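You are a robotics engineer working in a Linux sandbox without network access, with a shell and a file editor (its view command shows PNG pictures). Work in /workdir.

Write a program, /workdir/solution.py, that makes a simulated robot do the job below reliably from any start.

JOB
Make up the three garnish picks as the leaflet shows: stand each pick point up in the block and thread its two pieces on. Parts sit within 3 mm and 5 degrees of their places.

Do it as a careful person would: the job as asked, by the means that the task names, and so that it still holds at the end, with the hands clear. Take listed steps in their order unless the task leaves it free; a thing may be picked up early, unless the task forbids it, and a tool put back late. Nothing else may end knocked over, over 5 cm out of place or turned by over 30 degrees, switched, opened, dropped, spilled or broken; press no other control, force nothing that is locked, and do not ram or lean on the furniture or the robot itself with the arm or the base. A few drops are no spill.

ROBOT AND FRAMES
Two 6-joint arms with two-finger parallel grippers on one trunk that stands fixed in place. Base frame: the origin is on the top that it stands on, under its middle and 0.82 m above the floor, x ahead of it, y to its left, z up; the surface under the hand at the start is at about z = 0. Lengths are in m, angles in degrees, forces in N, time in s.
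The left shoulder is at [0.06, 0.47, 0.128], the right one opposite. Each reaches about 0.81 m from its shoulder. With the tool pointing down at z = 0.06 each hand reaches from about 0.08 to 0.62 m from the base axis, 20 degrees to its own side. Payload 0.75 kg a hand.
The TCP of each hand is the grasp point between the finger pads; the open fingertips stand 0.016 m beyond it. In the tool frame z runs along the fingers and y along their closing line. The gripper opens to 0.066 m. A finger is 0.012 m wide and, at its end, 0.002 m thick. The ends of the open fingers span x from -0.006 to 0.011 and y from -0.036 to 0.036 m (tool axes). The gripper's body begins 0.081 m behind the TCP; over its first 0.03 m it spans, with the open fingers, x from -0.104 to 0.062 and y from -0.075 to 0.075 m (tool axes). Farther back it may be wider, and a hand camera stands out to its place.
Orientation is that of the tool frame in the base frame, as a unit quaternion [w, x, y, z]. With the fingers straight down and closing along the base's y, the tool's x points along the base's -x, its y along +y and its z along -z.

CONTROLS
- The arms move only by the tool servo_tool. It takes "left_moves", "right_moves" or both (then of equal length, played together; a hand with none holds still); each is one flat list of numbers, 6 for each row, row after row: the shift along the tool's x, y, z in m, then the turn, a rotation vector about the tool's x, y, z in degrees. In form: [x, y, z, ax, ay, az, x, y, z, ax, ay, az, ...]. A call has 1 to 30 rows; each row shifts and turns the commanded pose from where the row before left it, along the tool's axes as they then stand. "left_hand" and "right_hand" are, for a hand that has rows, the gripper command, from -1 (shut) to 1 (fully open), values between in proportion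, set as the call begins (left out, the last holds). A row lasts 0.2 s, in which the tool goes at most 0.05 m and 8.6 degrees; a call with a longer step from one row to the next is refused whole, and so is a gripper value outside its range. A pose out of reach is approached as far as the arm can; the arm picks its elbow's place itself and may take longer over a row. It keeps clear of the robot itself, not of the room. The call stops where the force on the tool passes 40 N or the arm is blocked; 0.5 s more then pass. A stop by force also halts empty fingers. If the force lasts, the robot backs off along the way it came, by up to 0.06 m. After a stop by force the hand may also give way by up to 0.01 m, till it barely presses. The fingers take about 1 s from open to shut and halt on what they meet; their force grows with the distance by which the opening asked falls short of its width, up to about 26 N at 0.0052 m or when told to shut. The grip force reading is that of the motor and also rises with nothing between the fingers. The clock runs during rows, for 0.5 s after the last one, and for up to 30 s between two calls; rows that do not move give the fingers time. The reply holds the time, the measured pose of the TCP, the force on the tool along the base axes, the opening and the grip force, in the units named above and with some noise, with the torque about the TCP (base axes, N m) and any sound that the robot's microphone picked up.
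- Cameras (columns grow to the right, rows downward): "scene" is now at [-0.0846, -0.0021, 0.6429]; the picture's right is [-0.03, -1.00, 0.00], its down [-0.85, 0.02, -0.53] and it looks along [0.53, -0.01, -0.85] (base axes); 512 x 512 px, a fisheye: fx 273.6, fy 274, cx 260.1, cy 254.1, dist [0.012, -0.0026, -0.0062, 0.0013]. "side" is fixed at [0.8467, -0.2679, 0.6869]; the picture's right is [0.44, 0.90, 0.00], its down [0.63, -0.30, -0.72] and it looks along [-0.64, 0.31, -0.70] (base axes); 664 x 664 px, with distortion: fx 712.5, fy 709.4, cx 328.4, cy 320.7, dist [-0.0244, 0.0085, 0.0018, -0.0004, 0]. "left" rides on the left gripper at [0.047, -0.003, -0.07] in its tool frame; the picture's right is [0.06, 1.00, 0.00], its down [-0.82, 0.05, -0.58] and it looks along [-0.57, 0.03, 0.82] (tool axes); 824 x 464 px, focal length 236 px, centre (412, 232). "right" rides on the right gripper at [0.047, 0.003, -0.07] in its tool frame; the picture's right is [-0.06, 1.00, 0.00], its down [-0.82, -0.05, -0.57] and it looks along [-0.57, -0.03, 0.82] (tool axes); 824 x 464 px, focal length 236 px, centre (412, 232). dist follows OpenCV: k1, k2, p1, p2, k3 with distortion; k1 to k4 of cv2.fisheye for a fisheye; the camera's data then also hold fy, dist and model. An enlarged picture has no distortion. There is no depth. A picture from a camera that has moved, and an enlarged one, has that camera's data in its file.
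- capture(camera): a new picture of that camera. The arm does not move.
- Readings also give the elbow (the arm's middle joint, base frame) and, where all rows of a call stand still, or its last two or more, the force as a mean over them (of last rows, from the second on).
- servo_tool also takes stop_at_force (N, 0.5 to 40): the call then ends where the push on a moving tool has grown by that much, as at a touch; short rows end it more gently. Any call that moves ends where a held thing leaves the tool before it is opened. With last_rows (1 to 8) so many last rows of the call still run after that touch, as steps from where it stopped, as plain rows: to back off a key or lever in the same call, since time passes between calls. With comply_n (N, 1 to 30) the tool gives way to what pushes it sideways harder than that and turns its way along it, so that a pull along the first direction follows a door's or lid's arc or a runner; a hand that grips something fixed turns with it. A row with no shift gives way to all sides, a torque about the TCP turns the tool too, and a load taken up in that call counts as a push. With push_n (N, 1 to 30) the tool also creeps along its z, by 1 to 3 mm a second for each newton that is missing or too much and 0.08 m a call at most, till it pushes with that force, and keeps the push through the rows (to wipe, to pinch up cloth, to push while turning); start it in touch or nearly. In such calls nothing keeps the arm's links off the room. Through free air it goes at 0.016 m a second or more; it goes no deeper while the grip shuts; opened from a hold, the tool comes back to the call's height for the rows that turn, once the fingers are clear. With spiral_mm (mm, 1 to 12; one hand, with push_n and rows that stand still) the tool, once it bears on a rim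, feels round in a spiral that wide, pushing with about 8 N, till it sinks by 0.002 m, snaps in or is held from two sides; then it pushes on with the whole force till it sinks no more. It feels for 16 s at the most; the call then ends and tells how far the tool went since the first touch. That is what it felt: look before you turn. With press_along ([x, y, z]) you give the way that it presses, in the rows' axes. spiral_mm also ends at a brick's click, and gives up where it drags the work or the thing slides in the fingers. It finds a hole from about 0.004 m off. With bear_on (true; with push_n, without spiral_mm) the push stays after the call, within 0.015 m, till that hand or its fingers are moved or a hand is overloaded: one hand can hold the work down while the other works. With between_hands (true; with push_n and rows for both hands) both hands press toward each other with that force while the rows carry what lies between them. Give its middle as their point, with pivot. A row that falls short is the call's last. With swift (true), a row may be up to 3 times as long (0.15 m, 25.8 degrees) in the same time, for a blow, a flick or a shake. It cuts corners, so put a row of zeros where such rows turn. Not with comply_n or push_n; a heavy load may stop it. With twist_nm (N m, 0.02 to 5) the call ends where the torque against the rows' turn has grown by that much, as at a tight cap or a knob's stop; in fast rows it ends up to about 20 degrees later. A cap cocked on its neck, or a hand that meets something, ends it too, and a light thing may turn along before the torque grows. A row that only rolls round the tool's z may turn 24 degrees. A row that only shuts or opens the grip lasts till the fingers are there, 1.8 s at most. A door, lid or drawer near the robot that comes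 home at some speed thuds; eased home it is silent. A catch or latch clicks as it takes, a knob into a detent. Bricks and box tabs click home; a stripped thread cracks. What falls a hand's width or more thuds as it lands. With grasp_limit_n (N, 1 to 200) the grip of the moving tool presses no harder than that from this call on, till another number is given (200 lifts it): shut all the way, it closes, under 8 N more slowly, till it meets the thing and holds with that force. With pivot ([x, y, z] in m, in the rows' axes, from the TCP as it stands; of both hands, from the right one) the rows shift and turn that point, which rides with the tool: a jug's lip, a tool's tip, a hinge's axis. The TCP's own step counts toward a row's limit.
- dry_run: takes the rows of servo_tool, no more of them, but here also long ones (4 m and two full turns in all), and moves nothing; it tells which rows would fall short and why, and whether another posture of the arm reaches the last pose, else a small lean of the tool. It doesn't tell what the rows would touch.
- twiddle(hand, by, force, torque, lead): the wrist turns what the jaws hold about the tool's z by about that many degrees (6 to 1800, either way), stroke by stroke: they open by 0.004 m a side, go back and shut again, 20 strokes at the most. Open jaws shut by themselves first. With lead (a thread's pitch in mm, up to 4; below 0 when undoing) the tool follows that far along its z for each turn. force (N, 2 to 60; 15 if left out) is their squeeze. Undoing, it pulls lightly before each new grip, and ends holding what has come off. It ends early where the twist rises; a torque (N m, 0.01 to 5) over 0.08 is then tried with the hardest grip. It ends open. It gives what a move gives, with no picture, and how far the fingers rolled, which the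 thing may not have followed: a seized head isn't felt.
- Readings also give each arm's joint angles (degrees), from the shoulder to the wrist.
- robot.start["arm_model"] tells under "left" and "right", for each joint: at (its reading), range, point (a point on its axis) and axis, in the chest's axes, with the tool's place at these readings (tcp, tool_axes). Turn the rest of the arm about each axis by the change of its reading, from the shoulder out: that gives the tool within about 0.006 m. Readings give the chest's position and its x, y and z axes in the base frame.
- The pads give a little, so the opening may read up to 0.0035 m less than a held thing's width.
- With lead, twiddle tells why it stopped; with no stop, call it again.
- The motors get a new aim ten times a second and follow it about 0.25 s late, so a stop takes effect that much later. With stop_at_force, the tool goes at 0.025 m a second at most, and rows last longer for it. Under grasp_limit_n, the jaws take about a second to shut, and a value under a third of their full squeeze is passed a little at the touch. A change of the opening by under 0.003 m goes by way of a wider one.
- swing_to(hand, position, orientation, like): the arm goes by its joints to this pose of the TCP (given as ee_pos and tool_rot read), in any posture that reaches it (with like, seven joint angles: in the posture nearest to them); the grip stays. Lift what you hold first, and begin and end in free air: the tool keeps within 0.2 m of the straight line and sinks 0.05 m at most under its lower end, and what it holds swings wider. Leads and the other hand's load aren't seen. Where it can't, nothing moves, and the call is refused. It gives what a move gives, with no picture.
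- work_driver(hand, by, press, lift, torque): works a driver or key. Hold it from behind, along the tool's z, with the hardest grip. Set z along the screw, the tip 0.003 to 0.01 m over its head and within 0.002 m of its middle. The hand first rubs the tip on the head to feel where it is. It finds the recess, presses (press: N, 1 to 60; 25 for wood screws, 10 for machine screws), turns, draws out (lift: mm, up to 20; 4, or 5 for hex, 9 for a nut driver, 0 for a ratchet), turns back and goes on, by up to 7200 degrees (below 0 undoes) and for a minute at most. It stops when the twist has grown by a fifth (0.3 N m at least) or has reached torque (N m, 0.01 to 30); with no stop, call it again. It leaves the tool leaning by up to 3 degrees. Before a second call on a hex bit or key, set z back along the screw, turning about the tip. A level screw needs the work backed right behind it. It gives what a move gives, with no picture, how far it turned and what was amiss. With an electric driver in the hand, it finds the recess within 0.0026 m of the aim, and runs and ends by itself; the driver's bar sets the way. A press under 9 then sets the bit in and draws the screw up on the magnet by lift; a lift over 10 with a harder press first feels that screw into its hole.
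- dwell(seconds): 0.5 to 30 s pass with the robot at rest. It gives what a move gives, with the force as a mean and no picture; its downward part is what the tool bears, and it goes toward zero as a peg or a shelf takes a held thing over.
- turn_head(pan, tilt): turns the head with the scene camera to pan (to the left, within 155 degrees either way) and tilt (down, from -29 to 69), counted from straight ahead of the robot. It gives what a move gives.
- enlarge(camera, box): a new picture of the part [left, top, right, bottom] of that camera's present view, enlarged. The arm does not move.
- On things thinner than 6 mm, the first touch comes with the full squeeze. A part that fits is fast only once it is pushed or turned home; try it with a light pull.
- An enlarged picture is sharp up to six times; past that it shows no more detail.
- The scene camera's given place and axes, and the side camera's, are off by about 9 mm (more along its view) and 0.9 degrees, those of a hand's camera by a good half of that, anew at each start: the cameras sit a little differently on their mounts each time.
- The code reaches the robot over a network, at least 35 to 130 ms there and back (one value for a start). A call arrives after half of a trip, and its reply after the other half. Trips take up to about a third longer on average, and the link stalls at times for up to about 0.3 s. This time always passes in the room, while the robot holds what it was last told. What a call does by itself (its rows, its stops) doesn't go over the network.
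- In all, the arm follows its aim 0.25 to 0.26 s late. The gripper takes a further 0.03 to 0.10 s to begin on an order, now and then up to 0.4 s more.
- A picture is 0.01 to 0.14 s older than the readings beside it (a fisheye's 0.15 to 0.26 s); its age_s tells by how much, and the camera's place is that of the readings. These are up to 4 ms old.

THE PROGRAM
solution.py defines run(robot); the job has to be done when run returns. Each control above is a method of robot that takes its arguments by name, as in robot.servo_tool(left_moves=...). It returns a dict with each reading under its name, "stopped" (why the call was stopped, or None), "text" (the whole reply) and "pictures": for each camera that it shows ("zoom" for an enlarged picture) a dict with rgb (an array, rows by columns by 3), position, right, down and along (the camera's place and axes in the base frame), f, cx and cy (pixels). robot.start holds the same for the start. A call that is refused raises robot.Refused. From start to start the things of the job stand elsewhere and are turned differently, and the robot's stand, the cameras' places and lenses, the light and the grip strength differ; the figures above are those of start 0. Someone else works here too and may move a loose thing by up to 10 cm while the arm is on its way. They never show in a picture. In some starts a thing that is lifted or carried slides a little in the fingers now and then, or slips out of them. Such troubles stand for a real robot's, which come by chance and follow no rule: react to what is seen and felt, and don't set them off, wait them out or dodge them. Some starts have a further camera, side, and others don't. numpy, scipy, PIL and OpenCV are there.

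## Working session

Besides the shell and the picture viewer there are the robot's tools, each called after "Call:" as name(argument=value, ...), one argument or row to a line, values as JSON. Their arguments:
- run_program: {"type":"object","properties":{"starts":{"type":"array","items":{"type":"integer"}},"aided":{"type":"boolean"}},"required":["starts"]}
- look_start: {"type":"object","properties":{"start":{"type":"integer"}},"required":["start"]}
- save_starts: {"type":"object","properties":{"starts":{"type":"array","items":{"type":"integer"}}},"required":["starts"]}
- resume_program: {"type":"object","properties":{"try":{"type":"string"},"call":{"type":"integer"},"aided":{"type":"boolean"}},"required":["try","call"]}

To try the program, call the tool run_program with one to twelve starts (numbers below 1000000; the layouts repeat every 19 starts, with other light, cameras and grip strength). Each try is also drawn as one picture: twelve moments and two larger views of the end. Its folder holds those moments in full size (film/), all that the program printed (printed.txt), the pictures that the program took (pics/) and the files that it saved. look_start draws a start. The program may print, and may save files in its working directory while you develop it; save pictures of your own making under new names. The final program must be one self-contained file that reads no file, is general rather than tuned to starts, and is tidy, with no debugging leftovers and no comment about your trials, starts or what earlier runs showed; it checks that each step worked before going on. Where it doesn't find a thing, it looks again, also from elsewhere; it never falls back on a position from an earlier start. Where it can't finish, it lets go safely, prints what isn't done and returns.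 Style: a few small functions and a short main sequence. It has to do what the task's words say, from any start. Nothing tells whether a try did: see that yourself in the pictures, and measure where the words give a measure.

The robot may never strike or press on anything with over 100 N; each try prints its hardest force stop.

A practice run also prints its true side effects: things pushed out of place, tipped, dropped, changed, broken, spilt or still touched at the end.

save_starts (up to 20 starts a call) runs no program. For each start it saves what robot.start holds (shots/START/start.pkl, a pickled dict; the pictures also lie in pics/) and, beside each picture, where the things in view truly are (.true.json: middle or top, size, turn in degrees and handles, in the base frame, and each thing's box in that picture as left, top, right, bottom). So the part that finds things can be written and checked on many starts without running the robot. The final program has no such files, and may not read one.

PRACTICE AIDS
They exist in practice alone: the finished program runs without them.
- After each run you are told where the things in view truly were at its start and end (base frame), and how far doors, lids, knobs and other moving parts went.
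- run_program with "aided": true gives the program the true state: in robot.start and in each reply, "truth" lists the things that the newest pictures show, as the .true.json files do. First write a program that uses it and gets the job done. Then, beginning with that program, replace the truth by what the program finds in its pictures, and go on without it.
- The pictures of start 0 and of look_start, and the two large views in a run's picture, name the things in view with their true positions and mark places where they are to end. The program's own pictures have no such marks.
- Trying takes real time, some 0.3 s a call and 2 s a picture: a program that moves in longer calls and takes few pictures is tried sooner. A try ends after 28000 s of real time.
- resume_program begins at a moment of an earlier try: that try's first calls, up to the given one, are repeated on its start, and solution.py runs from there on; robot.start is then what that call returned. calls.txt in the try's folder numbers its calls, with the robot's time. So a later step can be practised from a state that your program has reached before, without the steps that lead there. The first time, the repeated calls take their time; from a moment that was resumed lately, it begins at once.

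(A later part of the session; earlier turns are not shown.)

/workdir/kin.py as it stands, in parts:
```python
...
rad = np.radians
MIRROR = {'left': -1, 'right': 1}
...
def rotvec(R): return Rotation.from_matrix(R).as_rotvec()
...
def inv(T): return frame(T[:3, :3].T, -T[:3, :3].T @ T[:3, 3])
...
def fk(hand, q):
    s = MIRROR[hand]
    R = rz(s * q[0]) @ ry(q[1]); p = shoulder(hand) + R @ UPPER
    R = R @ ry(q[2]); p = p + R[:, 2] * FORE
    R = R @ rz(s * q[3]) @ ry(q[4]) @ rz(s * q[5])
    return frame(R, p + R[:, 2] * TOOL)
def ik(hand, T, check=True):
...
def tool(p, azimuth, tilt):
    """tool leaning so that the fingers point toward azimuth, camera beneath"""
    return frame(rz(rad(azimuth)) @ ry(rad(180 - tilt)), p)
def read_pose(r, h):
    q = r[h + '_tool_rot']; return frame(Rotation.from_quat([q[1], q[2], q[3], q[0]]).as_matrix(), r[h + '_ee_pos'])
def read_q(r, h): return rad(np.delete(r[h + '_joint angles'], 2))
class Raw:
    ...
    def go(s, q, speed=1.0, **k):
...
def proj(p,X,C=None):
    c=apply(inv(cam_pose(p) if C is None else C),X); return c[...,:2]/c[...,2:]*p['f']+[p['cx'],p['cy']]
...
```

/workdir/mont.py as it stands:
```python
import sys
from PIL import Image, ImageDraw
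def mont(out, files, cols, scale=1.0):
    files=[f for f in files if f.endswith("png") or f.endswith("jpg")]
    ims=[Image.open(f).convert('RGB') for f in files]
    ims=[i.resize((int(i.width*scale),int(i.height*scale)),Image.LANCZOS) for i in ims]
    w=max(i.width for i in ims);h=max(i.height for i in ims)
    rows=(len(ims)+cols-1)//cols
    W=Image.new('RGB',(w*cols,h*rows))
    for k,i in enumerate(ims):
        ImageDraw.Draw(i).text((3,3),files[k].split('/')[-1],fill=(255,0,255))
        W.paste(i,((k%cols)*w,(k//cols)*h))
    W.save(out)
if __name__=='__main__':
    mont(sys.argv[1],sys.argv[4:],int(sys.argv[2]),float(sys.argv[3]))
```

Call:
run_program(
  starts=[3,6,17,21],
  aided=true,
)

```text
start 3: the program ran to its end; ended at 124 s after 105 calls; force stops 0; side effects: none; picture: runs/006_start3/film.png
truly, at the start (base frame, m): pick block middle [0.259, 0.041, 0.027], turned -7.0 degrees; bamboo pick middle [0.287, 0.166, 0.016], turned -90.0 degrees; green olive middle [0.208, -0.059, 0.023], turned -162.0 degrees; black olive middle [0.14, -0.144, 0.012], turned -169.0 degrees; bamboo pick middle [0.287, 0.208, 0.016], turned -90.0 degrees; pitted cherry middle [0.31, -0.09, 0.02], turned -167.0 degrees; pitted cherry middle [0.177, -0.117, 0.01], turned -94.0 degrees; bamboo pick middle [0.287, 0.25, 0.016], turned -90.0 degrees; pearl onion middle [0.151, -0.1, 0.01], turned 1.0 degrees; green olive middle [0.165, -0.218, 0.013], turned -108.0 degrees; teal garnish board middle [0.29, 0.02, 0.005], turned -90.0 degrees; garnish leaflet middle [0.572, -0.046, 0.133], turned -73.0 degrees; tumbler middle [0.245, -0.49, 0.046], turned -90.0 degrees; top tool unit drawer middle [0.18, -0.022, -0.128], slid to 0.0 (shut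 0.0, open 0.475)
truly, at the end (base frame, m): pick block middle [0.259, 0.041, 0.027], turned -7.0 degrees; bamboo pick middle [0.287, 0.166, 0.016], turned -90.0 degrees; green olive middle [0.208, -0.059, 0.023], turned -162.0 degrees; black olive middle [0.14, -0.144, 0.012], turned -169.0 degrees; bamboo pick middle [0.287, 0.208, 0.016], turned -90.0 degrees; pitted cherry middle [0.31, -0.09, 0.02], turned -167.0 degrees; pitted cherry middle [0.177, -0.117, 0.01], turned -94.0 degrees; bamboo pick middle [0.287, 0.25, 0.016], turned -90.0 degrees; pearl onion middle [0.151, -0.1, 0.01], turned 1.0 degrees; green olive middle [0.165, -0.218, 0.013], turned -108.0 degrees; teal garnish board middle [0.29, 0.02, 0.005], turned -90.0 degrees; garnish leaflet middle [0.572, -0.046, 0.133], turned -73.0 degrees; top tool unit drawer middle [0.18, -0.022, -0.128], slid to 0.0 (shut 0.0, open 0.475); tumbler middle [0.245, -0.49, 0.046], turned -90.0 degrees; second tool unit drawer middle [0.18, -0.022, -0.263], slid to 0.0 (shut 0.0, open 0.475)
truly, parts that move: top tool unit drawer slides from 0 (shut) to 475 (open) mm: 0 at the start, 0 to 0 on the way, 0 at the end; soda button slides from 0 (shut) to 4 (open) mm: -0 at the start, -0 to -0 on the way, -0 at the end; second tool unit drawer slides from 0 (shut) to 475 (open) mm: 0 at the start, 0 to 0 on the way, 0 at the end
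[2.25 2.24 1.54 0.16 0.8  1.23] [ 0.23  0.52  0.29 -0.03  0.06  0.33]
[0.69 1.13 0.76 0.62 1.25 0.92] [ 0.26  0.51  0.4   0.01 -0.05  0.34]
[0.86 0.62 1.23 1.01 1.67 0.99] [0.21 0.52 0.45 0.07 0.08 0.18]
[1.35 1.99 0.78 1.01 1.23 0.9 ] [0.18 0.5  0.31 0.06 0.08 0.16]
[1.11 1.19 0.89 0.18 0.26 0.14] [ 0.18  0.44  0.27 -0.01  0.12  0.22]
[2.68 1.45 1.35 0.86 0.62 0.54] [0.21 0.46 0.37 0.1  0.13 0.3 ]

start 6: the program ran to its end; ended at 131 s after 105 calls; force stops 0; side effects: none; picture: runs/006_start6/film.png
truly, at the start (base frame, m): pick block middle [0.229, 0.061, 0.027], turned 8.0 degrees; bamboo pick middle [0.278, 0.172, 0.016], turned -89.0 degrees; green olive middle [0.215, -0.046, 0.023], turned -65.0 degrees; black olive middle [0.167, -0.156, 0.009], turned 91.0 degrees; bamboo pick middle [0.277, 0.214, 0.016], turned -89.0 degrees; pitted cherry middle [0.133, -0.097, 0.011], turned -55.0 degrees; pitted cherry middle [0.402, 0.018, 0.01], turned 91.0 degrees; bamboo pick middle [0.277, 0.256, 0.016], turned -89.0 degrees; pearl onion middle [0.314, -0.252, 0.01], turned 92.0 degrees; green olive middle [0.236, -0.113, 0.023], turned -47.0 degrees; teal garnish board middle [0.283, 0.026, 0.005], turned -89.0 degrees; garnish leaflet middle [0.615, -0.029, 0.133], turned -75.0 degrees; top tool unit drawer middle [0.18, -0.022, -0.128], slid to 0.0 (shut 0.0, open 0.475); tumbler middle [0.245, -0.49, 0.046], turned -90.0 degrees
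truly, at the end (base frame, m): pick block middle [0.229, 0.061, 0.027], turned 8.0 degrees; bamboo pick middle [0.278, 0.172, 0.016], turned -89.0 degrees; green olive middle [0.215, -0.046, 0.023], turned -65.0 degrees; black olive middle [0.167, -0.156, 0.009], turned 91.0 degrees; bamboo pick middle [0.277, 0.214, 0.016], turned -89.0 degrees; pitted cherry middle [0.133, -0.097, 0.011], turned -55.0 degrees; pitted cherry middle [0.402, 0.018, 0.01], turned 91.0 degrees; bamboo pick middle [0.277, 0.256, 0.016], turned -89.0 degrees; pearl onion middle [0.314, -0.252, 0.01], turned 92.0 degrees; green olive middle [0.236, -0.113, 0.023], turned -47.0 degrees; teal garnish board middle [0.283, 0.026, 0.005], turned -89.0 degrees; top tool unit drawer middle [0.18, -0.022, -0.128], slid to 0.0 (shut 0.0, open 0.475); garnish leaflet middle [0.615, -0.029, 0.133], turned -75.0 degrees; tumbler middle [0.245, -0.49, 0.046], turned -90.0 degrees; second tool unit drawer middle [0.18, -0.022, -0.263], slid to 0.0 (shut 0.0, open 0.475)
truly, parts that move: top tool unit drawer slides from 0 (shut) to 475 (open) mm: 0 at the start, 0 to 0 on the way, 0 at the end; soda button slides from 0 (shut) to 4 (open) mm: -0 at the start, -0 to -0 on the way, -0 at the end; second tool unit drawer slides from 0 (shut) to 475 (open) mm: 0 at the start, 0 to 0 on the way, 0 at the end
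[2.21 2.24 0.76 1.16 0.75 0.92] [ 0.25  0.47  0.36  0.26 -0.05  0.25]
[1.27 1.09 0.8  1.45 1.29 0.59] [0.22 0.56 0.39 0.32 0.06 0.12]
[0.66 1.25 1.1  0.86 0.77 0.5 ] [0.23 0.54 0.31 0.09 0.01 0.18]
[0.28 0.42 0.47 0.84 1.11 0.51] [ 0.24  0.55  0.4   0.09 -0.05  0.15]
[1.8  1.09 1.25 0.81 0.81 1.03] [0.24 0.46 0.29 0.17 0.08 0.15]
[0.43 2.21 1.14 0.57 0.36 0.06] [0.26 0.55 0.4  0.14 0.   0.28]

start 17: the program ran to its end; ended at 129 s after 105 calls; force stops 0; side effects: none; picture: runs/006_start17/film.png
truly, at the start (base frame, m): pick block middle [0.31, 0.038, 0.028], turned -90.0 degrees; bamboo pick middle [0.286, 0.184, 0.016], turned -90.0 degrees; green olive middle [0.238, -0.001, 0.023], turned 82.0 degrees; black olive middle [0.141, 0.043, 0.012], turned -151.0 degrees; bamboo pick middle [0.285, 0.226, 0.016], turned -90.0 degrees; pitted cherry middle [0.149, 0.0, 0.01], turned 154.0 degrees; pitted cherry middle [0.435, -0.188, 0.01], turned -65.0 degrees; bamboo pick middle [0.285, 0.268, 0.016], turned -90.0 degrees; pearl onion middle [0.275, -0.267, 0.01], turned 176.0 degrees; green olive middle [0.171, 0.177, 0.009], turned 114.0 degrees; teal garnish board middle [0.29, 0.038, 0.005], turned -90.0 degrees; garnish leaflet middle [0.614, -0.099, 0.133], turned -101.0 degrees; tumbler middle [0.245, -0.49, 0.046], turned -90.0 degrees; top tool unit drawer middle [0.18, -0.022, -0.128], slid to 0.0 (shut 0.0, open 0.475); coaster middle [0.26, -0.61, 0.003], turned -90.0 degrees
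truly, at the end (base frame, m): pick block middle [0.31, 0.038, 0.028], turned -90.0 degrees; bamboo pick middle [0.286, 0.184, 0.016], turned -90.0 degrees; green olive middle [0.238, -0.001, 0.023], turned 82.0 degrees; black olive middle [0.141, 0.043, 0.012], turned -151.0 degrees; bamboo pick middle [0.285, 0.226, 0.016], turned -90.0 degrees; pitted cherry middle [0.149, 0.0, 0.01], turned 154.0 degrees; pitted cherry middle [0.435, -0.188, 0.01], turned -65.0 degrees; bamboo pick middle [0.285, 0.268, 0.016], turned -90.0 degrees; pearl onion middle [0.275, -0.267, 0.01], turned 176.0 degrees; green olive middle [0.171, 0.177, 0.009], turned 114.0 degrees; teal garnish board middle [0.29, 0.038, 0.005], turned -90.0 degrees; garnish leaflet middle [0.614, -0.099, 0.133], turned -101.0 degrees; top tool unit drawer middle [0.18, -0.022, -0.128], slid to 0.0 (shut 0.0, open 0.475); tumbler middle [0.245, -0.49, 0.046], turned -90.0 degrees; second tool unit drawer middle [0.18, -0.022, -0.263], slid to 0.0 (shut 0.0, open 0.475)
truly, parts that move: top tool unit drawer slides from 0 (shut) to 475 (open) mm: 0 at the start, 0 to 0 on the way, 0 at the end; soda button slides from 0 (shut) to 4 (open) mm: -0 at the start, -0 to -0 on the way, -0 at the end; second tool unit drawer slides from 0 (shut) to 475 (open) mm: 0 at the start, 0 to 0 on the way, 0 at the end
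[0.5  1.55 0.95 0.8  0.68 0.25] [0.18 0.63 0.4  0.16 0.15 0.21]
[2.56 1.69 0.65 1.25 0.31 0.84] [0.32 0.53 0.33 0.08 0.2  0.24]
[1.39 2.76 0.63 0.39 1.36 1.31] [0.28 0.54 0.23 0.15 0.12 0.24]
[1.42 0.37 1.23 0.58 0.76 1.19] [0.25 0.53 0.37 0.2  0.14 0.26]
[2.06 0.8  0.7  0.48 0.28 0.71] [0.29 0.52 0.41 0.23 0.12 0.2 ]
[0.94 0.53 0.79 2.16 0.42 1.18] [ 0.23  0.53  0.19 -0.04 -0.02  0.23]

start 21: the program ran to its end; ended at 132 s after 105 calls; force stops 0; side effects: none; picture: runs/006_start21/film.png
truly, at the start (base frame, m): pick block middle [0.317, 0.029, 0.028], turned -89.0 degrees; bamboo pick middle [0.292, 0.174, 0.016], turned -89.0 degrees; green olive middle [0.22, -0.032, 0.023], turned 20.0 degrees; black olive middle [0.22, -0.169, 0.022], turned -69.0 degrees; bamboo pick middle [0.291, 0.216, 0.016], turned -89.0 degrees; pitted cherry middle [0.148, -0.139, 0.01], turned -15.0 degrees; pitted cherry middle [0.226, 0.114, 0.02], turned 60.0 degrees; bamboo pick middle [0.29, 0.258, 0.016], turned -89.0 degrees; pearl onion middle [0.31, -0.258, 0.01], turned -145.0 degrees; green olive middle [0.148, 0.009, 0.013], turned 91.0 degrees; teal garnish board middle [0.297, 0.028, 0.005], turned -89.0 degrees; garnish leaflet middle [0.613, 0.048, 0.133], turned -108.0 degrees; tumbler middle [0.245, -0.49, 0.046], turned -90.0 degrees; top tool unit drawer middle [0.18, -0.022, -0.128], slid to 0.0 (shut 0.0, open 0.475)
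truly, at the end (base frame, m): pick block middle [0.317, 0.029, 0.028], turned -89.0 degrees; bamboo pick middle [0.292, 0.174, 0.016], turned -89.0 degrees; green olive middle [0.22, -0.032, 0.023], turned 20.0 degrees; black olive middle [0.22, -0.169, 0.022], turned -69.0 degrees; bamboo pick middle [0.291, 0.216, 0.016], turned -89.0 degrees; pitted cherry middle [0.148, -0.139, 0.01], turned -15.0 degrees; pitted cherry middle [0.247, 0.051, 0.02], turned 64.0 degrees; bamboo pick middle [0.29, 0.258, 0.016], turned -89.0 degrees; pearl onion middle [0.31, -0.258, 0.01], turned -145.0 degrees; green olive middle [0.148, 0.009, 0.013], turned 91.0 degrees; teal garnish board middle [0.297, 0.028, 0.005], turned -89.0 degrees; garnish leaflet middle [0.613, 0.048, 0.133], turned -108.0 degrees; top tool unit drawer middle [0.18, -0.022, -0.128], slid to 0.0 (shut 0.0, open 0.475); tumbler middle [0.245, -0.49, 0.046], turned -90.0 degrees; second tool unit drawer middle [0.18, -0.022, -0.263], slid to 0.0 (shut 0.0, open 0.475)
truly, parts that move: top tool unit drawer slides from 0 (shut) to 475 (open) mm: 0 at the start, 0 to 0 on the way, 0 at the end; soda button slides from 0 (shut) to 4 (open) mm: -0 at the start, -0 to -0 on the way, -0 at the end; second tool unit drawer slides from 0 (shut) to 475 (open) mm: 0 at the start, 0 to 0 on the way, 0 at the end
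[0.66 0.83 0.58 0.52 0.3  0.32] [0.22 0.49 0.37 0.27 0.12 0.28]
[1.53 0.6  0.77 0.86 1.2  0.82] [ 0.3   0.5   0.44  0.27 -0.01  0.15]
[2.88 0.66 1.27 1.13 0.18 0.12] [0.32 0.5  0.49 0.16 0.11 0.38]
[0.25 0.68 1.09 0.93 0.9  1.01] [ 0.26  0.57  0.38 -0.05  0.02  0.17]
[1.34 0.76 1.01 1.13 1.15 0.74] [ 0.3   0.53  0.29 -0.   -0.1   0.29]
[1.58 1.   2.69 1.16 1.54 0.69] [0.23 0.45 0.29 0.19 0.17 0.33]
```

```bash
cd /workdir; cat > an2.py <<'E'
from kin import *
import pickle
np.set_printoptions(precision=2,suppress=True,linewidth=200,floatmode='fixed',sign=' ')
o=pickle.load(open('runs/006_start3/views.pkl','rb')); L=o['fine']; q0=L[0][1]; print(np.degrees(q0))
for c,q,q1,sg,ja,F,M,t in L[:24]:
    print('cmd',np.degrees(c-q0),'q',np.degrees(q1-q0),'ja',np.delete(ja,2)-np.degrees(q0))
E
python3 an2.py; python3 -c "
import pickle
from PIL import Image
o=pickle.load(open('runs/006_start17/views.pkl','rb'))
for n in ['side1','side2','g']: Image.fromarray(o[n]['rgb']).save('v/%s.png'%n)
"; python3 mont.py v/a.png 3 0.8 v/side1.png v/side2.png v/g.png
```

```text
[ 76.84   9.56 105.25 -55.88  65.07 102.11]
cmd [-0.59 -1.38 -0.71  0.83 -0.75 -1.19] q [-0.19 -0.26 -0.48  0.41 -0.28 -0.86] ja [-0.14 -0.26 -0.35  0.38 -0.37 -0.81]
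cmd [-0.19 -0.38 -0.01  0.71 -0.65 -0.59] q [-0.17 -0.31 -0.34  0.33 -0.57 -0.76] ja [-0.14 -0.36 -0.35  0.38 -0.57 -0.81]
cmd [-0.13 -0.30  0.18  0.71 -0.55 -0.32] q [-0.17 -0.37 -0.24  0.39 -0.24 -0.53] ja [-0.14 -0.36 -0.35  0.38 -0.17 -0.61]
cmd [-0.08 -0.16  0.26  0.71 -0.68 -0.54] q [-0.14 -0.32  0.00  0.25 -0.53 -0.29] ja [-0.14 -0.26 -0.05  0.38 -0.57 -0.41]
cmd [-0.05 -0.07 -0.39  0.79 -0.60 -0.82] q [-0.10 -0.19 -0.04  0.29 -0.25 -0.37] ja [-0.14 -0.16 -0.05  0.38 -0.27 -0.51]
cmd [-0.29 -1.35 -0.50  0.89 -0.69 -0.60] q [-0.16 -0.43 -0.19  0.69 -0.18 -0.46] ja [-0.14 -0.46 -0.15  0.68 -0.37 -0.51]
cmd [-0.01  0.16 -0.66  0.61 -0.76 -0.50] q [-0.11 -0.22 -0.13  0.43 -0.52 -0.38] ja [-0.14 -0.26 -0.15  0.48 -0.57 -0.51]
cmd [ 0.03  0.41 -0.88  0.55 -0.63 -0.50] q [-0.08 -0.05 -0.05  0.33 -0.69 -0.23] ja [-0.04  0.04 -0.15  0.48 -0.57 -0.31]
cmd [ 0.05  0.50 -1.18  0.55 -0.23 -0.83] q [-0.07  0.38 -0.72  0.40  0.13 -0.37] ja [-0.04  0.34 -0.65  0.48  0.13 -0.31]
cmd [-0.20 -0.89 -0.09  0.55 -0.53 -0.51] q [-0.08  0.17 -0.45  0.30 -0.26 -0.24] ja [-0.14  0.14 -0.45  0.48 -0.17 -0.41]
cmd [ 0.06 -1.02  0.01  0.55 -0.60 -0.51] q [-0.06 -0.13 -0.34  0.35 -0.24 -0.35] ja [-0.14 -0.06 -0.45  0.48 -0.17 -0.41]
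cmd [-0.20  0.16 -0.40  0.55 -0.60 -0.51] q [-0.00  0.03 -0.32  0.06 -0.05  0.11] ja [-0.04  0.04 -0.35  0.18 -0.17 -0.01]
cmd [-1.15 -1.19  1.14  0.10 -1.52 -0.16] q [-0.69 -0.21  0.76  0.04 -1.16 -0.06] ja [-0.74 -0.26  0.85 -0.02 -1.27 -0.01]
cmd [-1.21 -1.28  1.18 -0.02 -1.61 -0.16] q [-0.80 -0.42  0.92 -0.16 -1.34  0.13] ja [-0.84 -0.46  0.85 -0.02 -1.37 -0.11]
cmd [-0.63 -0.18  0.34  0.11 -1.62 -0.50] q [-0.62 -0.49  0.92 -0.14 -1.31  0.12] ja [-0.64 -0.46  0.95 -0.12 -1.37  0.09]
cmd [-1.16  0.02  0.22  0.12 -1.56 -0.66] q [-0.88 -0.37  0.85 -0.17 -1.38 -0.45] ja [-0.84 -0.36  0.85 -0.02 -1.37 -0.51]
cmd [-0.76  0.08  0.16  0.17 -1.44  0.18] q [-0.82 -0.14  0.88 -0.10 -1.31  0.43] ja [-0.84 -0.06  0.85 -0.12 -1.27  0.39]
cmd [-0.69 -1.17  0.08  0.13 -1.38 -0.24] q [-0.83 -0.34  0.73 -0.11 -1.26  0.36] ja [-0.84 -0.36  0.75 -0.22 -1.27  0.39]
cmd [ 0.69  0.22 -0.75  0.66 -0.07 -0.45] q [ 0.63  0.23 -0.33  0.07  0.18  0.09] ja [ 0.66  0.24 -0.35  0.18  0.23 -0.11]
cmd [ 0.27 -0.82  0.16  0.98 -0.23 -0.23] q [ 0.53  0.16 -0.09  0.68 -0.01 -0.15] ja [ 0.56  0.14 -0.15  0.68 -0.07 -0.11]
cmd [ 0.44 -0.99 -0.18  0.53 -0.21 -0.09] q [ 0.57 -0.11 -0.07  0.34  0.02  0.17] ja [ 0.56 -0.16 -0.05  0.48  0.03 -0.01]
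cmd [ 0.28 -0.01 -0.52  0.63 -0.17 -0.24] q [ 0.58 -0.10 -0.14  0.36  0.06  0.13] ja [ 0.56 -0.06 -0.15  0.38  0.03 -0.01]
cmd [ 0.25  0.08  0.16  0.63 -0.17 -0.24] q [ 0.44 -0.07 -0.16  0.32 -0.10 -0.03] ja [ 0.46 -0.06 -0.15  0.38 -0.17 -0.01]
cmd [ 0.60  0.15  0.22  0.63 -0.18 -0.10] q [ 0.44  0.03 -0.02  0.26 -0.13  0.12] ja [ 0.46  0.04 -0.05  0.38 -0.17 -0.01]
```

View /workdir/v/a.png

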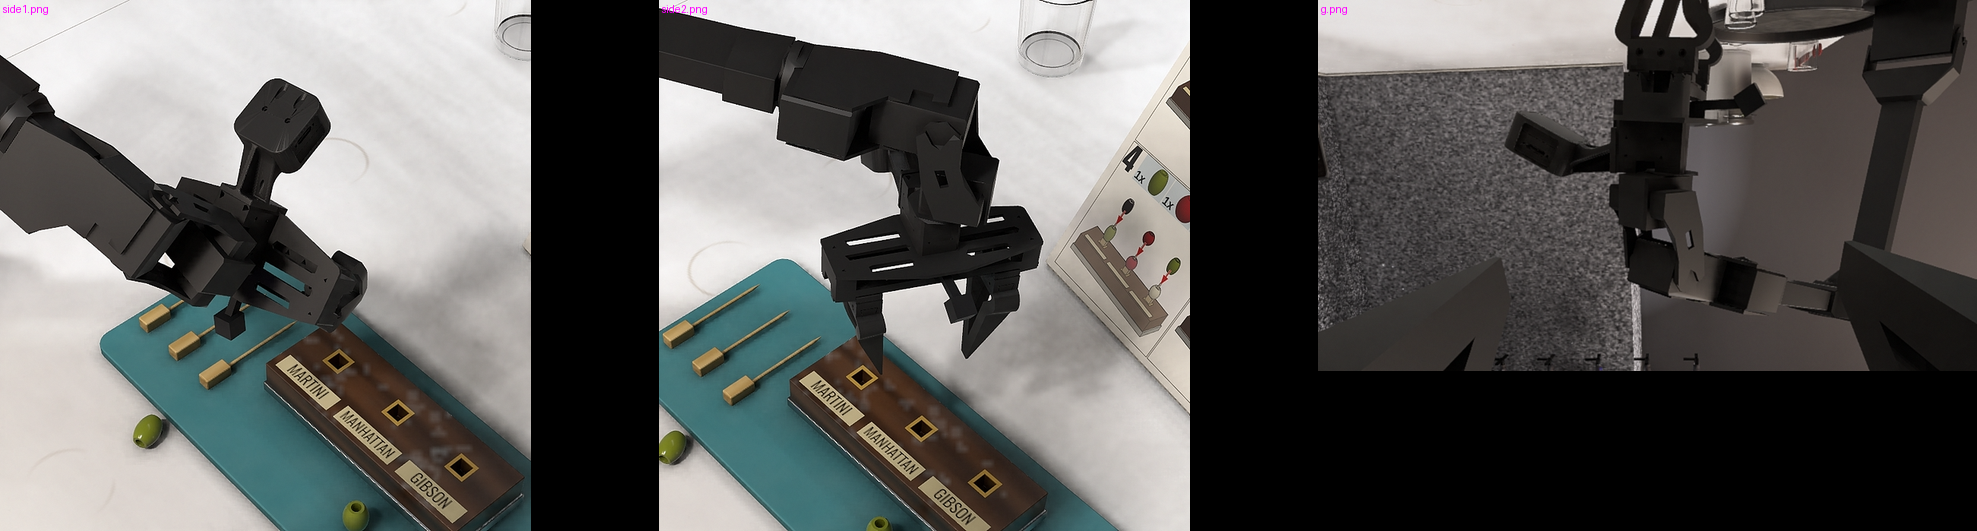

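```bash
cd /workdir; cat > solution.py <<'E'
import sys; sys.path.insert(0,'/workdir')
from kin import *
import pickle,time
np.set_printoptions(precision=2,suppress=True,linewidth=250)
def run(robot):
    f=open('log.txt','w')
    def P(*a): print(*a,file=f,flush=True)
    A={h:Raw(robot,h) for h in MIRROR}
    A['right'].go(rad([0,-30,100,0,120,0]))
    h='left'; a=A[h]; T0=tool([.3,.1,.18],0,50); r=a.go(T0); cmd=[a.q]
    def send(qs):
        Ts=[fk(h,q) for q in [cmd[0]]+list(qs)]; cmd[0]=qs[-1]
        D=[inv(x)@y for x,y in zip(Ts,Ts[1:])]
        r=robot.servo_tool(left_moves=np.array([np.r_[d[:3,3],np.degrees(rotvec(d[:3,:3]))] for d in D]).ravel().tolist())
        return read_pose(r,h),r
    def at(p): T=T0.copy(); T[:3,3]+=np.array(p)/1e3; return ik(h,T)
    e6=rad([0,0,0,0,0,1.])
    for ax in (2,0):
      for wig in (0,.4,1.):
        d=np.eye(3)[ax]
        send([at(d*8)]*2); send([at(d*0)]*3); o=[]
        for k in range(1,15):
            q=at(-d*.25*k)
            T,r=send([q+wig*e6,q-wig*e6,q+wig*e6,q-wig*e6,q]); o.append(np.r_[(T[:3,3]-T0[:3,3])*1e3,np.degrees(ik(h,T)-q)])
        o=np.array(o); P('axis',ax,'wig',wig); P(o[:,:3].T); P('joint err std',o[:,3:].std(0))
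    o=[]
    for k in range(16):
        T,r=send([q+e6*.15*k]); o.append(r['left_joint angles'][-1])
    P('roll',o)
    band=rad([.22,.52,.38,.15,.1,.3]); rng=np.random.default_rng(0)
    for name,amps,rep in [('d1',np.linspace(2.5,.5,14),1),('d2',np.linspace(1.8,.6,12),2)]:
        o=[]
        for k in range(12):
            p=rng.normal(size=3)*1.5; q=at(p)
            T,r=send([q+band*m*(-1)**i for i,m in enumerate(amps) for _ in range(rep)]+[q]); o.append(np.r_[(T[:3,3]-T0[:3,3])*1e3-p,np.degrees(ik(h,T)-q)])
        o=np.array(o); P(name); P(o[:,:3].T); P(o.std(0))
E
```

```text
(no output)
```

Call:
run_program(
  starts=[3],
  aided=true,
)

```text
start 3: the program ran to its end; ended at 273 s after 138 calls; force stops 0; side effects: none; picture: runs/007_start3/film.png
truly, at the start (base frame, m): pick block middle [0.259, 0.041, 0.027], turned -7.0 degrees; bamboo pick middle [0.287, 0.166, 0.016], turned -90.0 degrees; green olive middle [0.208, -0.059, 0.023], turned -162.0 degrees; black olive middle [0.14, -0.144, 0.012], turned -169.0 degrees; bamboo pick middle [0.287, 0.208, 0.016], turned -90.0 degrees; pitted cherry middle [0.31, -0.09, 0.02], turned -167.0 degrees; pitted cherry middle [0.177, -0.117, 0.01], turned -94.0 degrees; bamboo pick middle [0.287, 0.25, 0.016], turned -90.0 degrees; pearl onion middle [0.151, -0.1, 0.01], turned 1.0 degrees; green olive middle [0.165, -0.218, 0.013], turned -108.0 degrees; teal garnish board middle [0.29, 0.02, 0.005], turned -90.0 degrees; garnish leaflet middle [0.572, -0.046, 0.133], turned -73.0 degrees; tumbler middle [0.245, -0.49, 0.046], turned -90.0 degrees; top tool unit drawer middle [0.18, -0.022, -0.128], slid to 0.0 (shut 0.0, open 0.475)
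truly, at the end (base frame, m): pick block middle [0.259, 0.041, 0.027], turned -7.0 degrees; bamboo pick middle [0.287, 0.166, 0.016], turned -90.0 degrees; green olive middle [0.208, -0.059, 0.023], turned -162.0 degrees; black olive middle [0.14, -0.144, 0.012], turned -169.0 degrees; bamboo pick middle [0.287, 0.208, 0.016], turned -90.0 degrees; pitted cherry middle [0.31, -0.09, 0.02], turned -167.0 degrees; pitted cherry middle [0.177, -0.117, 0.01], turned -94.0 degrees; bamboo pick middle [0.287, 0.25, 0.016], turned -90.0 degrees; pearl onion middle [0.151, -0.1, 0.01], turned 1.0 degrees; green olive middle [0.165, -0.218, 0.013], turned -108.0 degrees; teal garnish board middle [0.29, 0.02, 0.005], turned -90.0 degrees; tumbler middle [0.245, -0.49, 0.046], turned -90.0 degrees; garnish leaflet middle [0.572, -0.046, 0.133], turned -73.0 degrees; top tool unit drawer middle [0.18, -0.022, -0.128], slid to 0.0 (shut 0.0, open 0.475); coaster middle [0.26, -0.61, 0.003], turned -90.0 degrees; soda button middle [0.065, -0.74, 0.041], slid to -0.0 (shut 0.0, open 0.004)
truly, parts that move: top tool unit drawer slides from 0 (shut) to 475 (open) mm: 0 at the start, 0 to 0 on the way, 0 at the end; soda button slides from 0 (shut) to 4 (open) mm: -0 at the start, -0 to -0 on the way, -0 at the end
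```

```bash
cd /workdir; cat runs/007*/log.txt
```

```text
axis 2 wig 0
[[ 2.1  2.   1.9  1.7  1.6  1.6  1.6  1.5  1.5  1.2  1.2  1.1  1.   1. ]
 [ 0.2  0.3  0.   0.2  0.2  0.4  0.5  0.5  0.5  0.6  0.8  0.9  0.9  0.8]
 [ 2.8  2.6  2.3  1.9  1.6  0.9  0.6  0.4  0.4 -0.3 -0.9 -1.1 -1.3 -1.5]]
joint err std [0.04 0.04 0.14 0.03 0.07 0.12]
axis 2 wig 0.4
[[ 0.9  0.9  0.8  0.7  0.8  0.8  0.8  0.5  0.4  0.4  0.4  0.7  0.7  0.8]
 [-0.6 -0.3 -0.2 -0.3 -0.4 -0.4 -0.2  0.1 -0.3 -0.2 -0.1  0.   0.  -0.5]
 [ 0.6  0.2  0.1 -0.2 -0.5 -0.7 -1.  -1.5 -1.7 -1.8 -2.  -1.9 -2.  -2.2]]
joint err std [0.03 0.07 0.08 0.05 0.09 0.12]
axis 2 wig 1.0
[[ 1.   1.   0.7  0.7  1.1  1.1  1.1  1.   1.   1.1  1.1  1.1  1.1  0.9]
 [-0.2  0.4 -0.4 -0.4 -0.4  0.  -0.2 -0.9 -0.3 -1.   0.1 -0.1  0.1 -0.6]
 [-1.1 -1.  -1.5 -1.6 -1.2 -1.2 -1.4 -1.7 -1.9 -2.3 -2.4 -2.6 -2.7 -2.8]]
joint err std [0.02 0.05 0.03 0.09 0.1  0.14]
axis 0 wig 0
[[ 2.5  2.5  2.4  2.3  2.2  1.   1.   0.9  0.8  0.7  0.6  0.6 -0.2 -0.3]
 [ 1.   0.9  1.   0.9  0.8  0.4  0.4  0.4  0.4  0.4  0.4  0.5  0.2  0.3]
 [-2.1 -2.1 -2.  -2.  -1.9 -1.6 -1.6 -1.6 -1.6 -1.7 -1.7 -1.7 -1.8 -1.9]]
joint err std [0.04 0.05 0.07 0.04 0.06 0.04]
axis 0 wig 0.4
[[ 2.3  1.3  1.2  1.1  1.   1.   0.9 -0.1 -0.3 -0.3 -1.2 -1.3 -1.3 -1.4]
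 [ 1.   0.8  0.9  0.6  0.3  0.6  0.7  0.6  0.5  0.6  0.2  0.2  0.4  0.5]
 [-1.7 -1.8 -1.8 -2.  -2.1 -2.1 -2.  -2.  -2.2 -2.2 -2.  -2.1 -2.1 -2.1]]
joint err std [0.05 0.03 0.05 0.02 0.11 0.12]
axis 0 wig 1.0
[[ 1.5  1.4  0.4  0.   0.   0.  -0.1 -0.1 -0.3 -0.3 -0.4 -0.5 -1.5 -2.4]
 [ 1.9  1.6  2.   1.   1.2  1.1  0.8  1.1  0.9  1.5  1.2  1.   0.7  0.9]
 [-2.2 -2.3 -2.1 -2.1 -2.  -2.  -2.  -2.  -2.1 -2.1 -2.2 -2.3 -2.1 -2.3]]
joint err std [0.06 0.04 0.06 0.03 0.12 0.08]
roll [99.2, 99.5, 99.8, 99.8, 100.0, 100.0, 100.1, 100.2, 100.2, 100.7, 100.9, 100.9, 100.9, 101.4, 101.4, 101.4]
d1
[[-0.49 -0.26 -0.96  0.4   0.29  0.3  -0.12 -0.55 -1.06  0.88 -0.39 -0.21]
 [ 1.6  -0.8  -1.12  0.93  1.23  1.12  0.54  1.7  -2.34  1.19  1.11  2.78]
 [-5.86 -5.14 -5.04 -3.06 -4.63 -3.73 -4.81 -5.13 -3.58 -4.33 -3.16 -2.53]]
[0.54 1.35 0.98 0.1  0.18 0.22 0.12 0.19 0.17]
d2
[[ 0.68  0.36 -1.42 -0.53 -0.1  -0.29  0.73 -0.34  0.05 -0.46  0.62  0.31]
 [ 2.09  2.39 -0.77 -0.39 -1.27  0.01 -0.69 -0.82 -1.15 -0.69  0.02 -0.18]
 [-3.78 -3.37 -3.4  -4.44 -3.44 -5.68 -4.04 -4.81 -3.71 -4.21 -4.25 -3.83]]
[0.6  1.13 0.64 0.09 0.12 0.17 0.11 0.21 0.17]
```

```bash
cd /workdir; python3 - <<'E'
s=open('solution.py').read()
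s=s[:s.index("    for ax in (2,0):")]+'''
    def jac(q):
        T=fk(h,q); return np.array([np.r_[(fk(h,q+1e-5*d)[:3,3]-T[:3,3]),rotvec(fk(h,q+1e-5*d)[:3,:3]@T[:3,:3].T)]/1e-5 for d in np.eye(6)]).T
    q=a.q
    for j,st in ((0,.05),(5,.1),(4,.05),(3,.06),(1,.05)):
        e=rad(np.eye(6)[j]); send([q-3*e]*2); send([q]*4); o=[]
        for k in list(range(16))+list(range(14,-6,-1)):
            send([q+e*st*k]); r=robot.dwell(seconds=2); q1=ik(h,read_pose(r,h))
            o.append([st*k,np.degrees(q1-q)[j],(jac(q1).T@np.r_[r['left_wrist_force'],r['left_ft_torque']])[j]])
        P('joint',j); 
        for row in np.array(o).T: P(' '.join('%3d'%round(v*100) for v in row))
'''
open('solution.py','w').write(s)
E
```

```text
(no output)
```

Call:
run_program(
  starts=[3],
  aided=true,
)

```text
start 3: the program ran to its end; ended at 619 s after 372 calls; force stops 0; side effects: none; picture: runs/008_start3/film.png
truly, at the start (base frame, m): pick block middle [0.259, 0.041, 0.027], turned -7.0 degrees; bamboo pick middle [0.287, 0.166, 0.016], turned -90.0 degrees; green olive middle [0.208, -0.059, 0.023], turned -162.0 degrees; black olive middle [0.14, -0.144, 0.012], turned -169.0 degrees; bamboo pick middle [0.287, 0.208, 0.016], turned -90.0 degrees; pitted cherry middle [0.31, -0.09, 0.02], turned -167.0 degrees; pitted cherry middle [0.177, -0.117, 0.01], turned -94.0 degrees; bamboo pick middle [0.287, 0.25, 0.016], turned -90.0 degrees; pearl onion middle [0.151, -0.1, 0.01], turned 1.0 degrees; green olive middle [0.165, -0.218, 0.013], turned -108.0 degrees; teal garnish board middle [0.29, 0.02, 0.005], turned -90.0 degrees; garnish leaflet middle [0.572, -0.046, 0.133], turned -73.0 degrees; tumbler middle [0.245, -0.49, 0.046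], turned -90.0 degrees; top tool unit drawer middle [0.18, -0.022, -0.128], slid to 0.0 (shut 0.0, open 0.475)
truly, at the end (base frame, m): pick block middle [0.259, 0.041, 0.027], turned -7.0 degrees; bamboo pick middle [0.287, 0.166, 0.016], turned -90.0 degrees; green olive middle [0.208, -0.059, 0.023], turned -162.0 degrees; black olive middle [0.14, -0.144, 0.012], turned -169.0 degrees; bamboo pick middle [0.287, 0.208, 0.016], turned -90.0 degrees; pitted cherry middle [0.31, -0.09, 0.02], turned -167.0 degrees; pitted cherry middle [0.177, -0.117, 0.01], turned -94.0 degrees; bamboo pick middle [0.287, 0.25, 0.016], turned -90.0 degrees; pearl onion middle [0.151, -0.1, 0.01], turned 1.0 degrees; green olive middle [0.165, -0.218, 0.013], turned -108.0 degrees; teal garnish board middle [0.29, 0.02, 0.005], turned -90.0 degrees; tumbler middle [0.245, -0.49, 0.046], turned -90.0 degrees; garnish leaflet middle [0.572, -0.046, 0.133], turned -73.0 degrees; top tool unit drawer middle [0.18, -0.022, -0.128], slid to 0.0 (shut 0.0, open 0.475); coaster middle [0.26, -0.61, 0.003], turned -90.0 degrees; soda button middle [0.065, -0.74, 0.041], slid to -0.0 (shut 0.0, open 0.004)
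truly, parts that move: top tool unit drawer slides from 0 (shut) to 475 (open) mm: 0 at the start, 0 to 0 on the way, 0 at the end; soda button slides from 0 (shut) to 4 (open) mm: -0 at the start, -0 to -0 on the way, -0 at the end
```

```bash
cd /workdir; cat runs/008*/log.txt
```

```text
joint 0
  0   5  10  15  20  25  30  35  40  45  50  55  60  65  70  75  70  65  60  55  50  45  40  35  30  25  20  15  10   5   0  -5 -10 -15 -20 -25
 -2  -2   0   3   1   3   7  16  18  15  27  30  35  39  48  66  65  64  63  58  56  55  53  53  51  49  45  44  40  31  31  28  19  17  10   5
-14  -7 -23   5  -8  10   3  -8   7   0  29 -38 -18 -52 -23 -27 -39  37 -54  15 -19  13   5  15  14  28 -29 -17  32 -43 -33  14  10  -1  21  -8
joint 5
  0  10  20  30  40  50  60  70  80  90 100 110 120 130 140 150 140 130 120 110 100  90  80  70  60  50  40  30  20  10   0 -10 -20 -30 -40 -50
 23  20  20  37  39  39  39  88  94  94  95  93 103 112 156 152 153 156 156 144 146 148 150 137  77  75  71  71  70  74  72  75 -10   1  -1  -4
 -2  -1   0  -4  -4  -2   0  -3  -1   2   1  -2  -3  -3  -3  -3  -4  -2  -2   5   2   1   3   2   1   0  -1   1   2   0   1   3   1   3  -1   2
joint 4
  0   5  10  15  20  25  30  35  40  45  50  55  60  65  70  75  70  65  60  55  50  45  40  35  30  25  20  15  10   5   0  -5 -10 -15 -20 -25
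 44  46  33  13  11  27  23  28  29  31  56  69  69  69  56  55  66  51  51  50  51  71  72  55  56  56  58  58  60 -21  -5  -7  -4 -19   2   6
-23 -27   2  -8  -4 -34 -19 -16 -29 -26 -17  24  -3   7 -14   3   3  -2   4   0  12  -3  18 -12  -9  15  18   9  29 -31 -13 -13  23  16  17   7
joint 3
  0   6  12  18  24  30  36  42  48  54  60  66  72  78  84  90  84  78  72  66  60  54  48  42  36  30  24  18  12   6   0  -6 -12 -18 -24 -30
-77 -35 -15 -13 -13 -13 -13 -14  10   8  17  16  16  15  17  16  15  14  13  12  12  11  11  12  24 -13  -7  -7  -6  -6  -5 -17 -16 -15 -15 -13
  9  13  14   4   9 -13  -5  12  -6 -27 -32 -19  -7 -20 -14 -15  -1 -12 -12   3 -22  -9   8   6  16  14   7   9   0   7   0   1   8  -6  10   8
joint 1
  0   5  10  15  20  25  30  35  40  45  50  55  60  65  70  75  70  65  60  55  50  45  40  35  30  25  20  15  10   5   0  -5 -10 -15 -20 -25
 18  18  20  23  27  31  34  36  38  34  31  41  44  39  40  42  47  48  48  51  51  50  51  54  51  55  47  41  41  44  35  41  39  32  32  36
-30  -7   0 -23 -15 -27   7 -30   0 -48 -33 -21 -31  18 -16  -8 -48  26   1  -3  41   9  -6   7 -27  13  -3  21   2  16  42  -3  15   9   7  56
```

```bash
cd /workdir; python3 - <<'E'
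s=open('solution.py').read()
s=s[:s.index("    for j,st in")]+'''
    rng=np.random.default_rng(0); E=rad(np.eye(6))
    def fine(r):
        T=read_pose(r,h); q=read_q(r,h); J=jac(q); F=fk(h,q); e=np.r_[T[:3,3]-F[:3,3],rotvec(T[:3,:3]@F[:3,:3].T)]; W=np.diag([1/1e-4**2]*3+[1/6e-4**2]*3)
        return q+np.linalg.solve(J.T@W@J+np.eye(6)/5e-4**2,J.T@W@e)
    for name,kicks in (('none',[]),('roll',[2*E[5]]),('roll+',[2*E[5]+.05*E[1]]),('q2',[.5*E[1]]),('q2pm',[.3*E[1],-.3*E[1]]),('q5',[1.5*E[4]]),('q1',[1.5*E[0]])):
        o=[]
        for k in range(14):
            d=rng.uniform(-1,1,6)*[.1,0,0,0,.2,.4]; t=q+rad(d)
            T,r=send([t+x for x in kicks]+[t]*4); o.append(np.r_[d,np.degrees(fine(r)-q)])
        o=np.array(o)[2:]; P(name,'err std',(o[:,6:]-o[:,:6]).std(0),'mean',(o[:,6:]-o[:,:6]).mean(0))
        for j in (0,4,5): P('  ',j,'slope %.2f'%np.polyfit(o[:,j],o[:,6+j],1)[0],' '.join('%d:%d'%(round(a*100),round(b*100)) for a,b in o[:,[j,6+j]]))
'''
open('solution.py','w').write(s)
E
```

```text
(no output)
```

Call:
run_program(
  starts=[3],
  aided=true,
)

```text
start 3: the program ran to its end; ended at 160 s after 100 calls; force stops 0; side effects: none; picture: runs/009_start3/film.png
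truly, at the start (base frame, m): pick block middle [0.259, 0.041, 0.027], turned -7.0 degrees; bamboo pick middle [0.287, 0.166, 0.016], turned -90.0 degrees; green olive middle [0.208, -0.059, 0.023], turned -162.0 degrees; black olive middle [0.14, -0.144, 0.012], turned -169.0 degrees; bamboo pick middle [0.287, 0.208, 0.016], turned -90.0 degrees; pitted cherry middle [0.31, -0.09, 0.02], turned -167.0 degrees; pitted cherry middle [0.177, -0.117, 0.01], turned -94.0 degrees; bamboo pick middle [0.287, 0.25, 0.016], turned -90.0 degrees; pearl onion middle [0.151, -0.1, 0.01], turned 1.0 degrees; green olive middle [0.165, -0.218, 0.013], turned -108.0 degrees; teal garnish board middle [0.29, 0.02, 0.005], turned -90.0 degrees; garnish leaflet middle [0.572, -0.046, 0.133], turned -73.0 degrees; tumbler middle [0.245, -0.49, 0.046], turned -90.0 degrees; top tool unit drawer middle [0.18, -0.022, -0.128], slid to 0.0 (shut 0.0, open 0.475)
truly, at the end (base frame, m): pick block middle [0.259, 0.041, 0.027], turned -7.0 degrees; bamboo pick middle [0.287, 0.166, 0.016], turned -90.0 degrees; green olive middle [0.208, -0.059, 0.023], turned -162.0 degrees; black olive middle [0.14, -0.144, 0.012], turned -169.0 degrees; bamboo pick middle [0.287, 0.208, 0.016], turned -90.0 degrees; pitted cherry middle [0.31, -0.09, 0.02], turned -167.0 degrees; pitted cherry middle [0.177, -0.117, 0.01], turned -94.0 degrees; bamboo pick middle [0.287, 0.25, 0.016], turned -90.0 degrees; pearl onion middle [0.151, -0.1, 0.01], turned 1.0 degrees; green olive middle [0.165, -0.218, 0.013], turned -108.0 degrees; teal garnish board middle [0.29, 0.02, 0.005], turned -90.0 degrees; tumbler middle [0.245, -0.49, 0.046], turned -90.0 degrees; garnish leaflet middle [0.572, -0.046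, 0.133], turned -73.0 degrees; top tool unit drawer middle [0.18, -0.022, -0.128], slid to 0.0 (shut 0.0, open 0.475); coaster middle [0.26, -0.61, 0.003], turned -90.0 degrees; soda button middle [0.065, -0.74, 0.041], slid to -0.0 (shut 0.0, open 0.004)
truly, parts that move: top tool unit drawer slides from 0 (shut) to 475 (open) mm: 0 at the start, 0 to 0 on the way, 0 at the end; soda button slides from 0 (shut) to 4 (open) mm: -0 at the start, -0 to -0 on the way, -0 at the end
```

```bash
cd /workdir; cat runs/009*/log.txt
```

```text
none err std [0.05 0.01 0.12 0.02 0.1  0.16] mean [-0.16  0.09 -0.32 -0.09  0.24 -0.03]
   0 slope 0.22 7:-18 -4:-19 2:-16 4:-15 0:-19 2:-19 -8:-17 -3:-17 -2:-16 -6:-15 -1:-15 9:-9
   4 slope 0.72 15:41 7:41 7:41 1:22 3:10 -11:7 15:35 -11:24 -8:35 5:22 5:19 1:22
   5 slope 0.50 3:-5 12:-6 12:-8 -15:-4 -14:-6 10:-3 -35:-16 -36:-14 14:-15 34:23 40:25 23:34
roll err std [0.06 0.01 0.05 0.18 0.08 0.21] mean [-0.07  0.07 -0.03 -0.18  0.2   0.42]
   0 slope 0.10 -7:-10 6:-8 -9:-7 5:-7 -3:-6 8:-6 6:-6 9:-4 -2:-3 -10:-5 9:-3 0:-3
   4 slope 0.77 -1:25 -2:20 9:31 14:34 -10:14 3:12 13:24 14:33 -3:34 -9:1 -5:17 -9:15
   5 slope 1.35 -21:-7 34:96 -39:-7 -35:-8 -21:-15 4:25 10:62 -28:36 26:75 16:54 -6:75 29:85
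roll+ err std [0.06 0.03 0.06 0.01 0.06 0.11] mean [ 0.01  0.13 -0.05 -0.33  0.23  0.36]
   0 slope 0.01 7:0 -2:0 0:0 10:1 2:2 -6:0 7:3 -9:4 3:1 -8:0 -6:0 3:0
   4 slope 1.08 9:33 -12:5 -20:-4 7:35 0:26 -16:10 17:37 0:34 0:12 0:21 13:34 -5:25
   5 slope 0.89 -27:16 2:46 22:77 -24:15 20:46 -8:26 -30:14 -27:-6 23:64 39:55 8:35 -14:32
q2 err std [0.04 0.1  0.05 0.02 0.14 0.11] mean [-0.08  0.39 -0.13 -0.3   0.15  0.14]
   0 slope 0.07 -3:-4 5:-5 7:-5 8:-3 1:-4 -2:-3 8:-2 1:-5 5:-5 -6:-6 4:-5 9:-6
   4 slope 0.40 -4:10 13:14 0:-6 -8:1 -1:4 7:33 3:40 -13:2 9:14 16:22 -5:22 -13:27
   5 slope 0.82 -40:-16 39:55 20:45 21:47 -6:4 26:27 26:33 -9:5 -18:4 -33:-16 -14:4 31:17
q2pm err std [0.06 0.04 0.03 0.02 0.11 0.19] mean [-0.07  0.48 -0.22 -0.2   0.18  0.05]
   0 slope -0.01 -2:-6 -7:-7 6:-8 2:-7 -5:-7 0:-7 7:-7 7:-7 5:-6 -8:-6 -7:-6 10:-6
   4 slope 0.77 4:14 -6:35 -17:4 -2:4 -17:2 18:22 13:22 13:42 -12:9 -9:0 19:31 5:33
   5 slope 1.08 16:17 -21:-16 -39:-23 -8:-23 -12:-15 -27:-25 14:-25 -26:-24 35:46 26:64 6:36 -11:-5
q5 err std [0.07 0.02 0.07 0.06 0.12 0.11] mean [ 0.01  0.37 -0.18 -0.14  0.52  0.16]
   0 slope -0.14 4:-6 -5:-5 1:-3 4:-2 9:1 -6:3 0:5 -9:3 -3:3 1:5 1:5 -1:2
   4 slope 1.22 -1:44 19:52 -10:30 3:44 16:69 -12:41 2:64 -8:41 5:75 -6:35 3:72 18:85
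   5 slope 0.54 -17:11 14:14 -28:2 5:15 -36:-17 -31:-4 -25:-2 -18:-4 14:17 -16:6 39:35 -19:6
q1 err std [0.12 0.02 0.1  0.05 0.13 0.13] mean [ 0.27  0.36 -0.17 -0.12  0.33  0.09]
   0 slope 0.55 -1:29 -7:13 4:44 -7:25 7:35 -4:31 -4:31 3:7 -8:2 -3:17 9:29 -8:42
   4 slope 0.58 -8:36 5:50 13:40 -12:39 9:44 -2:12 14:34 -13:4 12:34 -11:33 7:34 4:50
   5 slope 0.51 6:23 -14:-4 -19:-5 22:-3 -28:-5 -7:5 -18:-5 -28:-7 -38:-24 -17:-24 13:15 -30:-15
```

```bash
cd /workdir
cat > an3.py <<'E'
from kin import *
import pickle,cv2
from PIL import Image
rows=[]
for run in ['006_start3','006_start6','006_start17','006_start21']:
    o=pickle.load(open(f'runs/{run}/views.pkl','rb')); r1=[];r2=[]
    for i,t in enumerate(o['truth']):
        if 'sz%d'%i not in o: continue
        p=o['sz%d'%i]; u=proj(p,t['centre']); r1.append(cv2.resize(cv2.getRectSubPix(p['rgb'],(150,110),tuple(u)),(270,190)))
        p=o.get('hz%d_0'%i); r2.append(cv2.resize(p['rgb'][:,82:742],(270,190),interpolation=cv2.INTER_AREA) if p else np.zeros((190,270,3),np.uint8))
    rows+=[np.hstack(r1),np.hstack(r2)]
    for n in ['scene','tile0','tile1','tile4','sz2','left_park','right_park','hw3_0','hz3_0']:
        a=o[n]['rgb'].reshape(-1,3).astype(float); mx,mn=a.max(1),a.min(1); m=(mn>110)&(mx<250)&(mn>.65*mx); w=np.median(a[m],0); print(n,np.round(w/w[1],2)[[0,2]],int(w[1]),end='; ')
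    print()
Image.fromarray(np.vstack(rows)).save('v/a.png')
E
python3 an3.py
```

```text
scene [0.98 0.99] 209; tile0 [0.98 1.  ] 212; tile1 [0.98 0.99] 203; tile4 [0.98 0.99] 200; sz2 [0.99 0.98] 171; left_park [1.03 0.95] 213; right_park [0.99 1.  ] 199; hw3_0 [1.   0.98] 188; hz3_0 [1.01 0.99] 198; 
scene [1.04 0.96] 226; tile0 [1.04 0.95] 193; tile1 [1.05 0.95] 186; tile4 [1.05 0.94] 187; sz2 [1.08 0.92] 159; left_park [1.03 0.94] 230; right_park [1.02 0.95] 215; hw3_0 [1.03 0.94] 218; hz3_0 [1.04 0.93] 168; 
scene [1.04 0.96] 222; tile0 [1.04 0.96] 233; tile1 [1.04 0.95] 229; tile4 [1.04 0.95] 220; sz2 [1.06 0.95] 198; left_park [0.97 1.  ] 201; right_park [1.05 0.96] 185; hw3_0 [0.97 1.  ] 229; hz3_0 [0.99 0.98] 200; 
scene [1.06 0.97] 210; tile0 [1.06 0.98] 212; tile1 [1.06 0.97] 199; tile4 [1.05 0.96] 194; sz2 [1.06 0.97] 182; left_park [1.03 0.99] 203; right_park [1.05 0.96] 171; hw3_0 [1.04 0.96] 208; hz3_0 [1.06 0.96] 143; 
```

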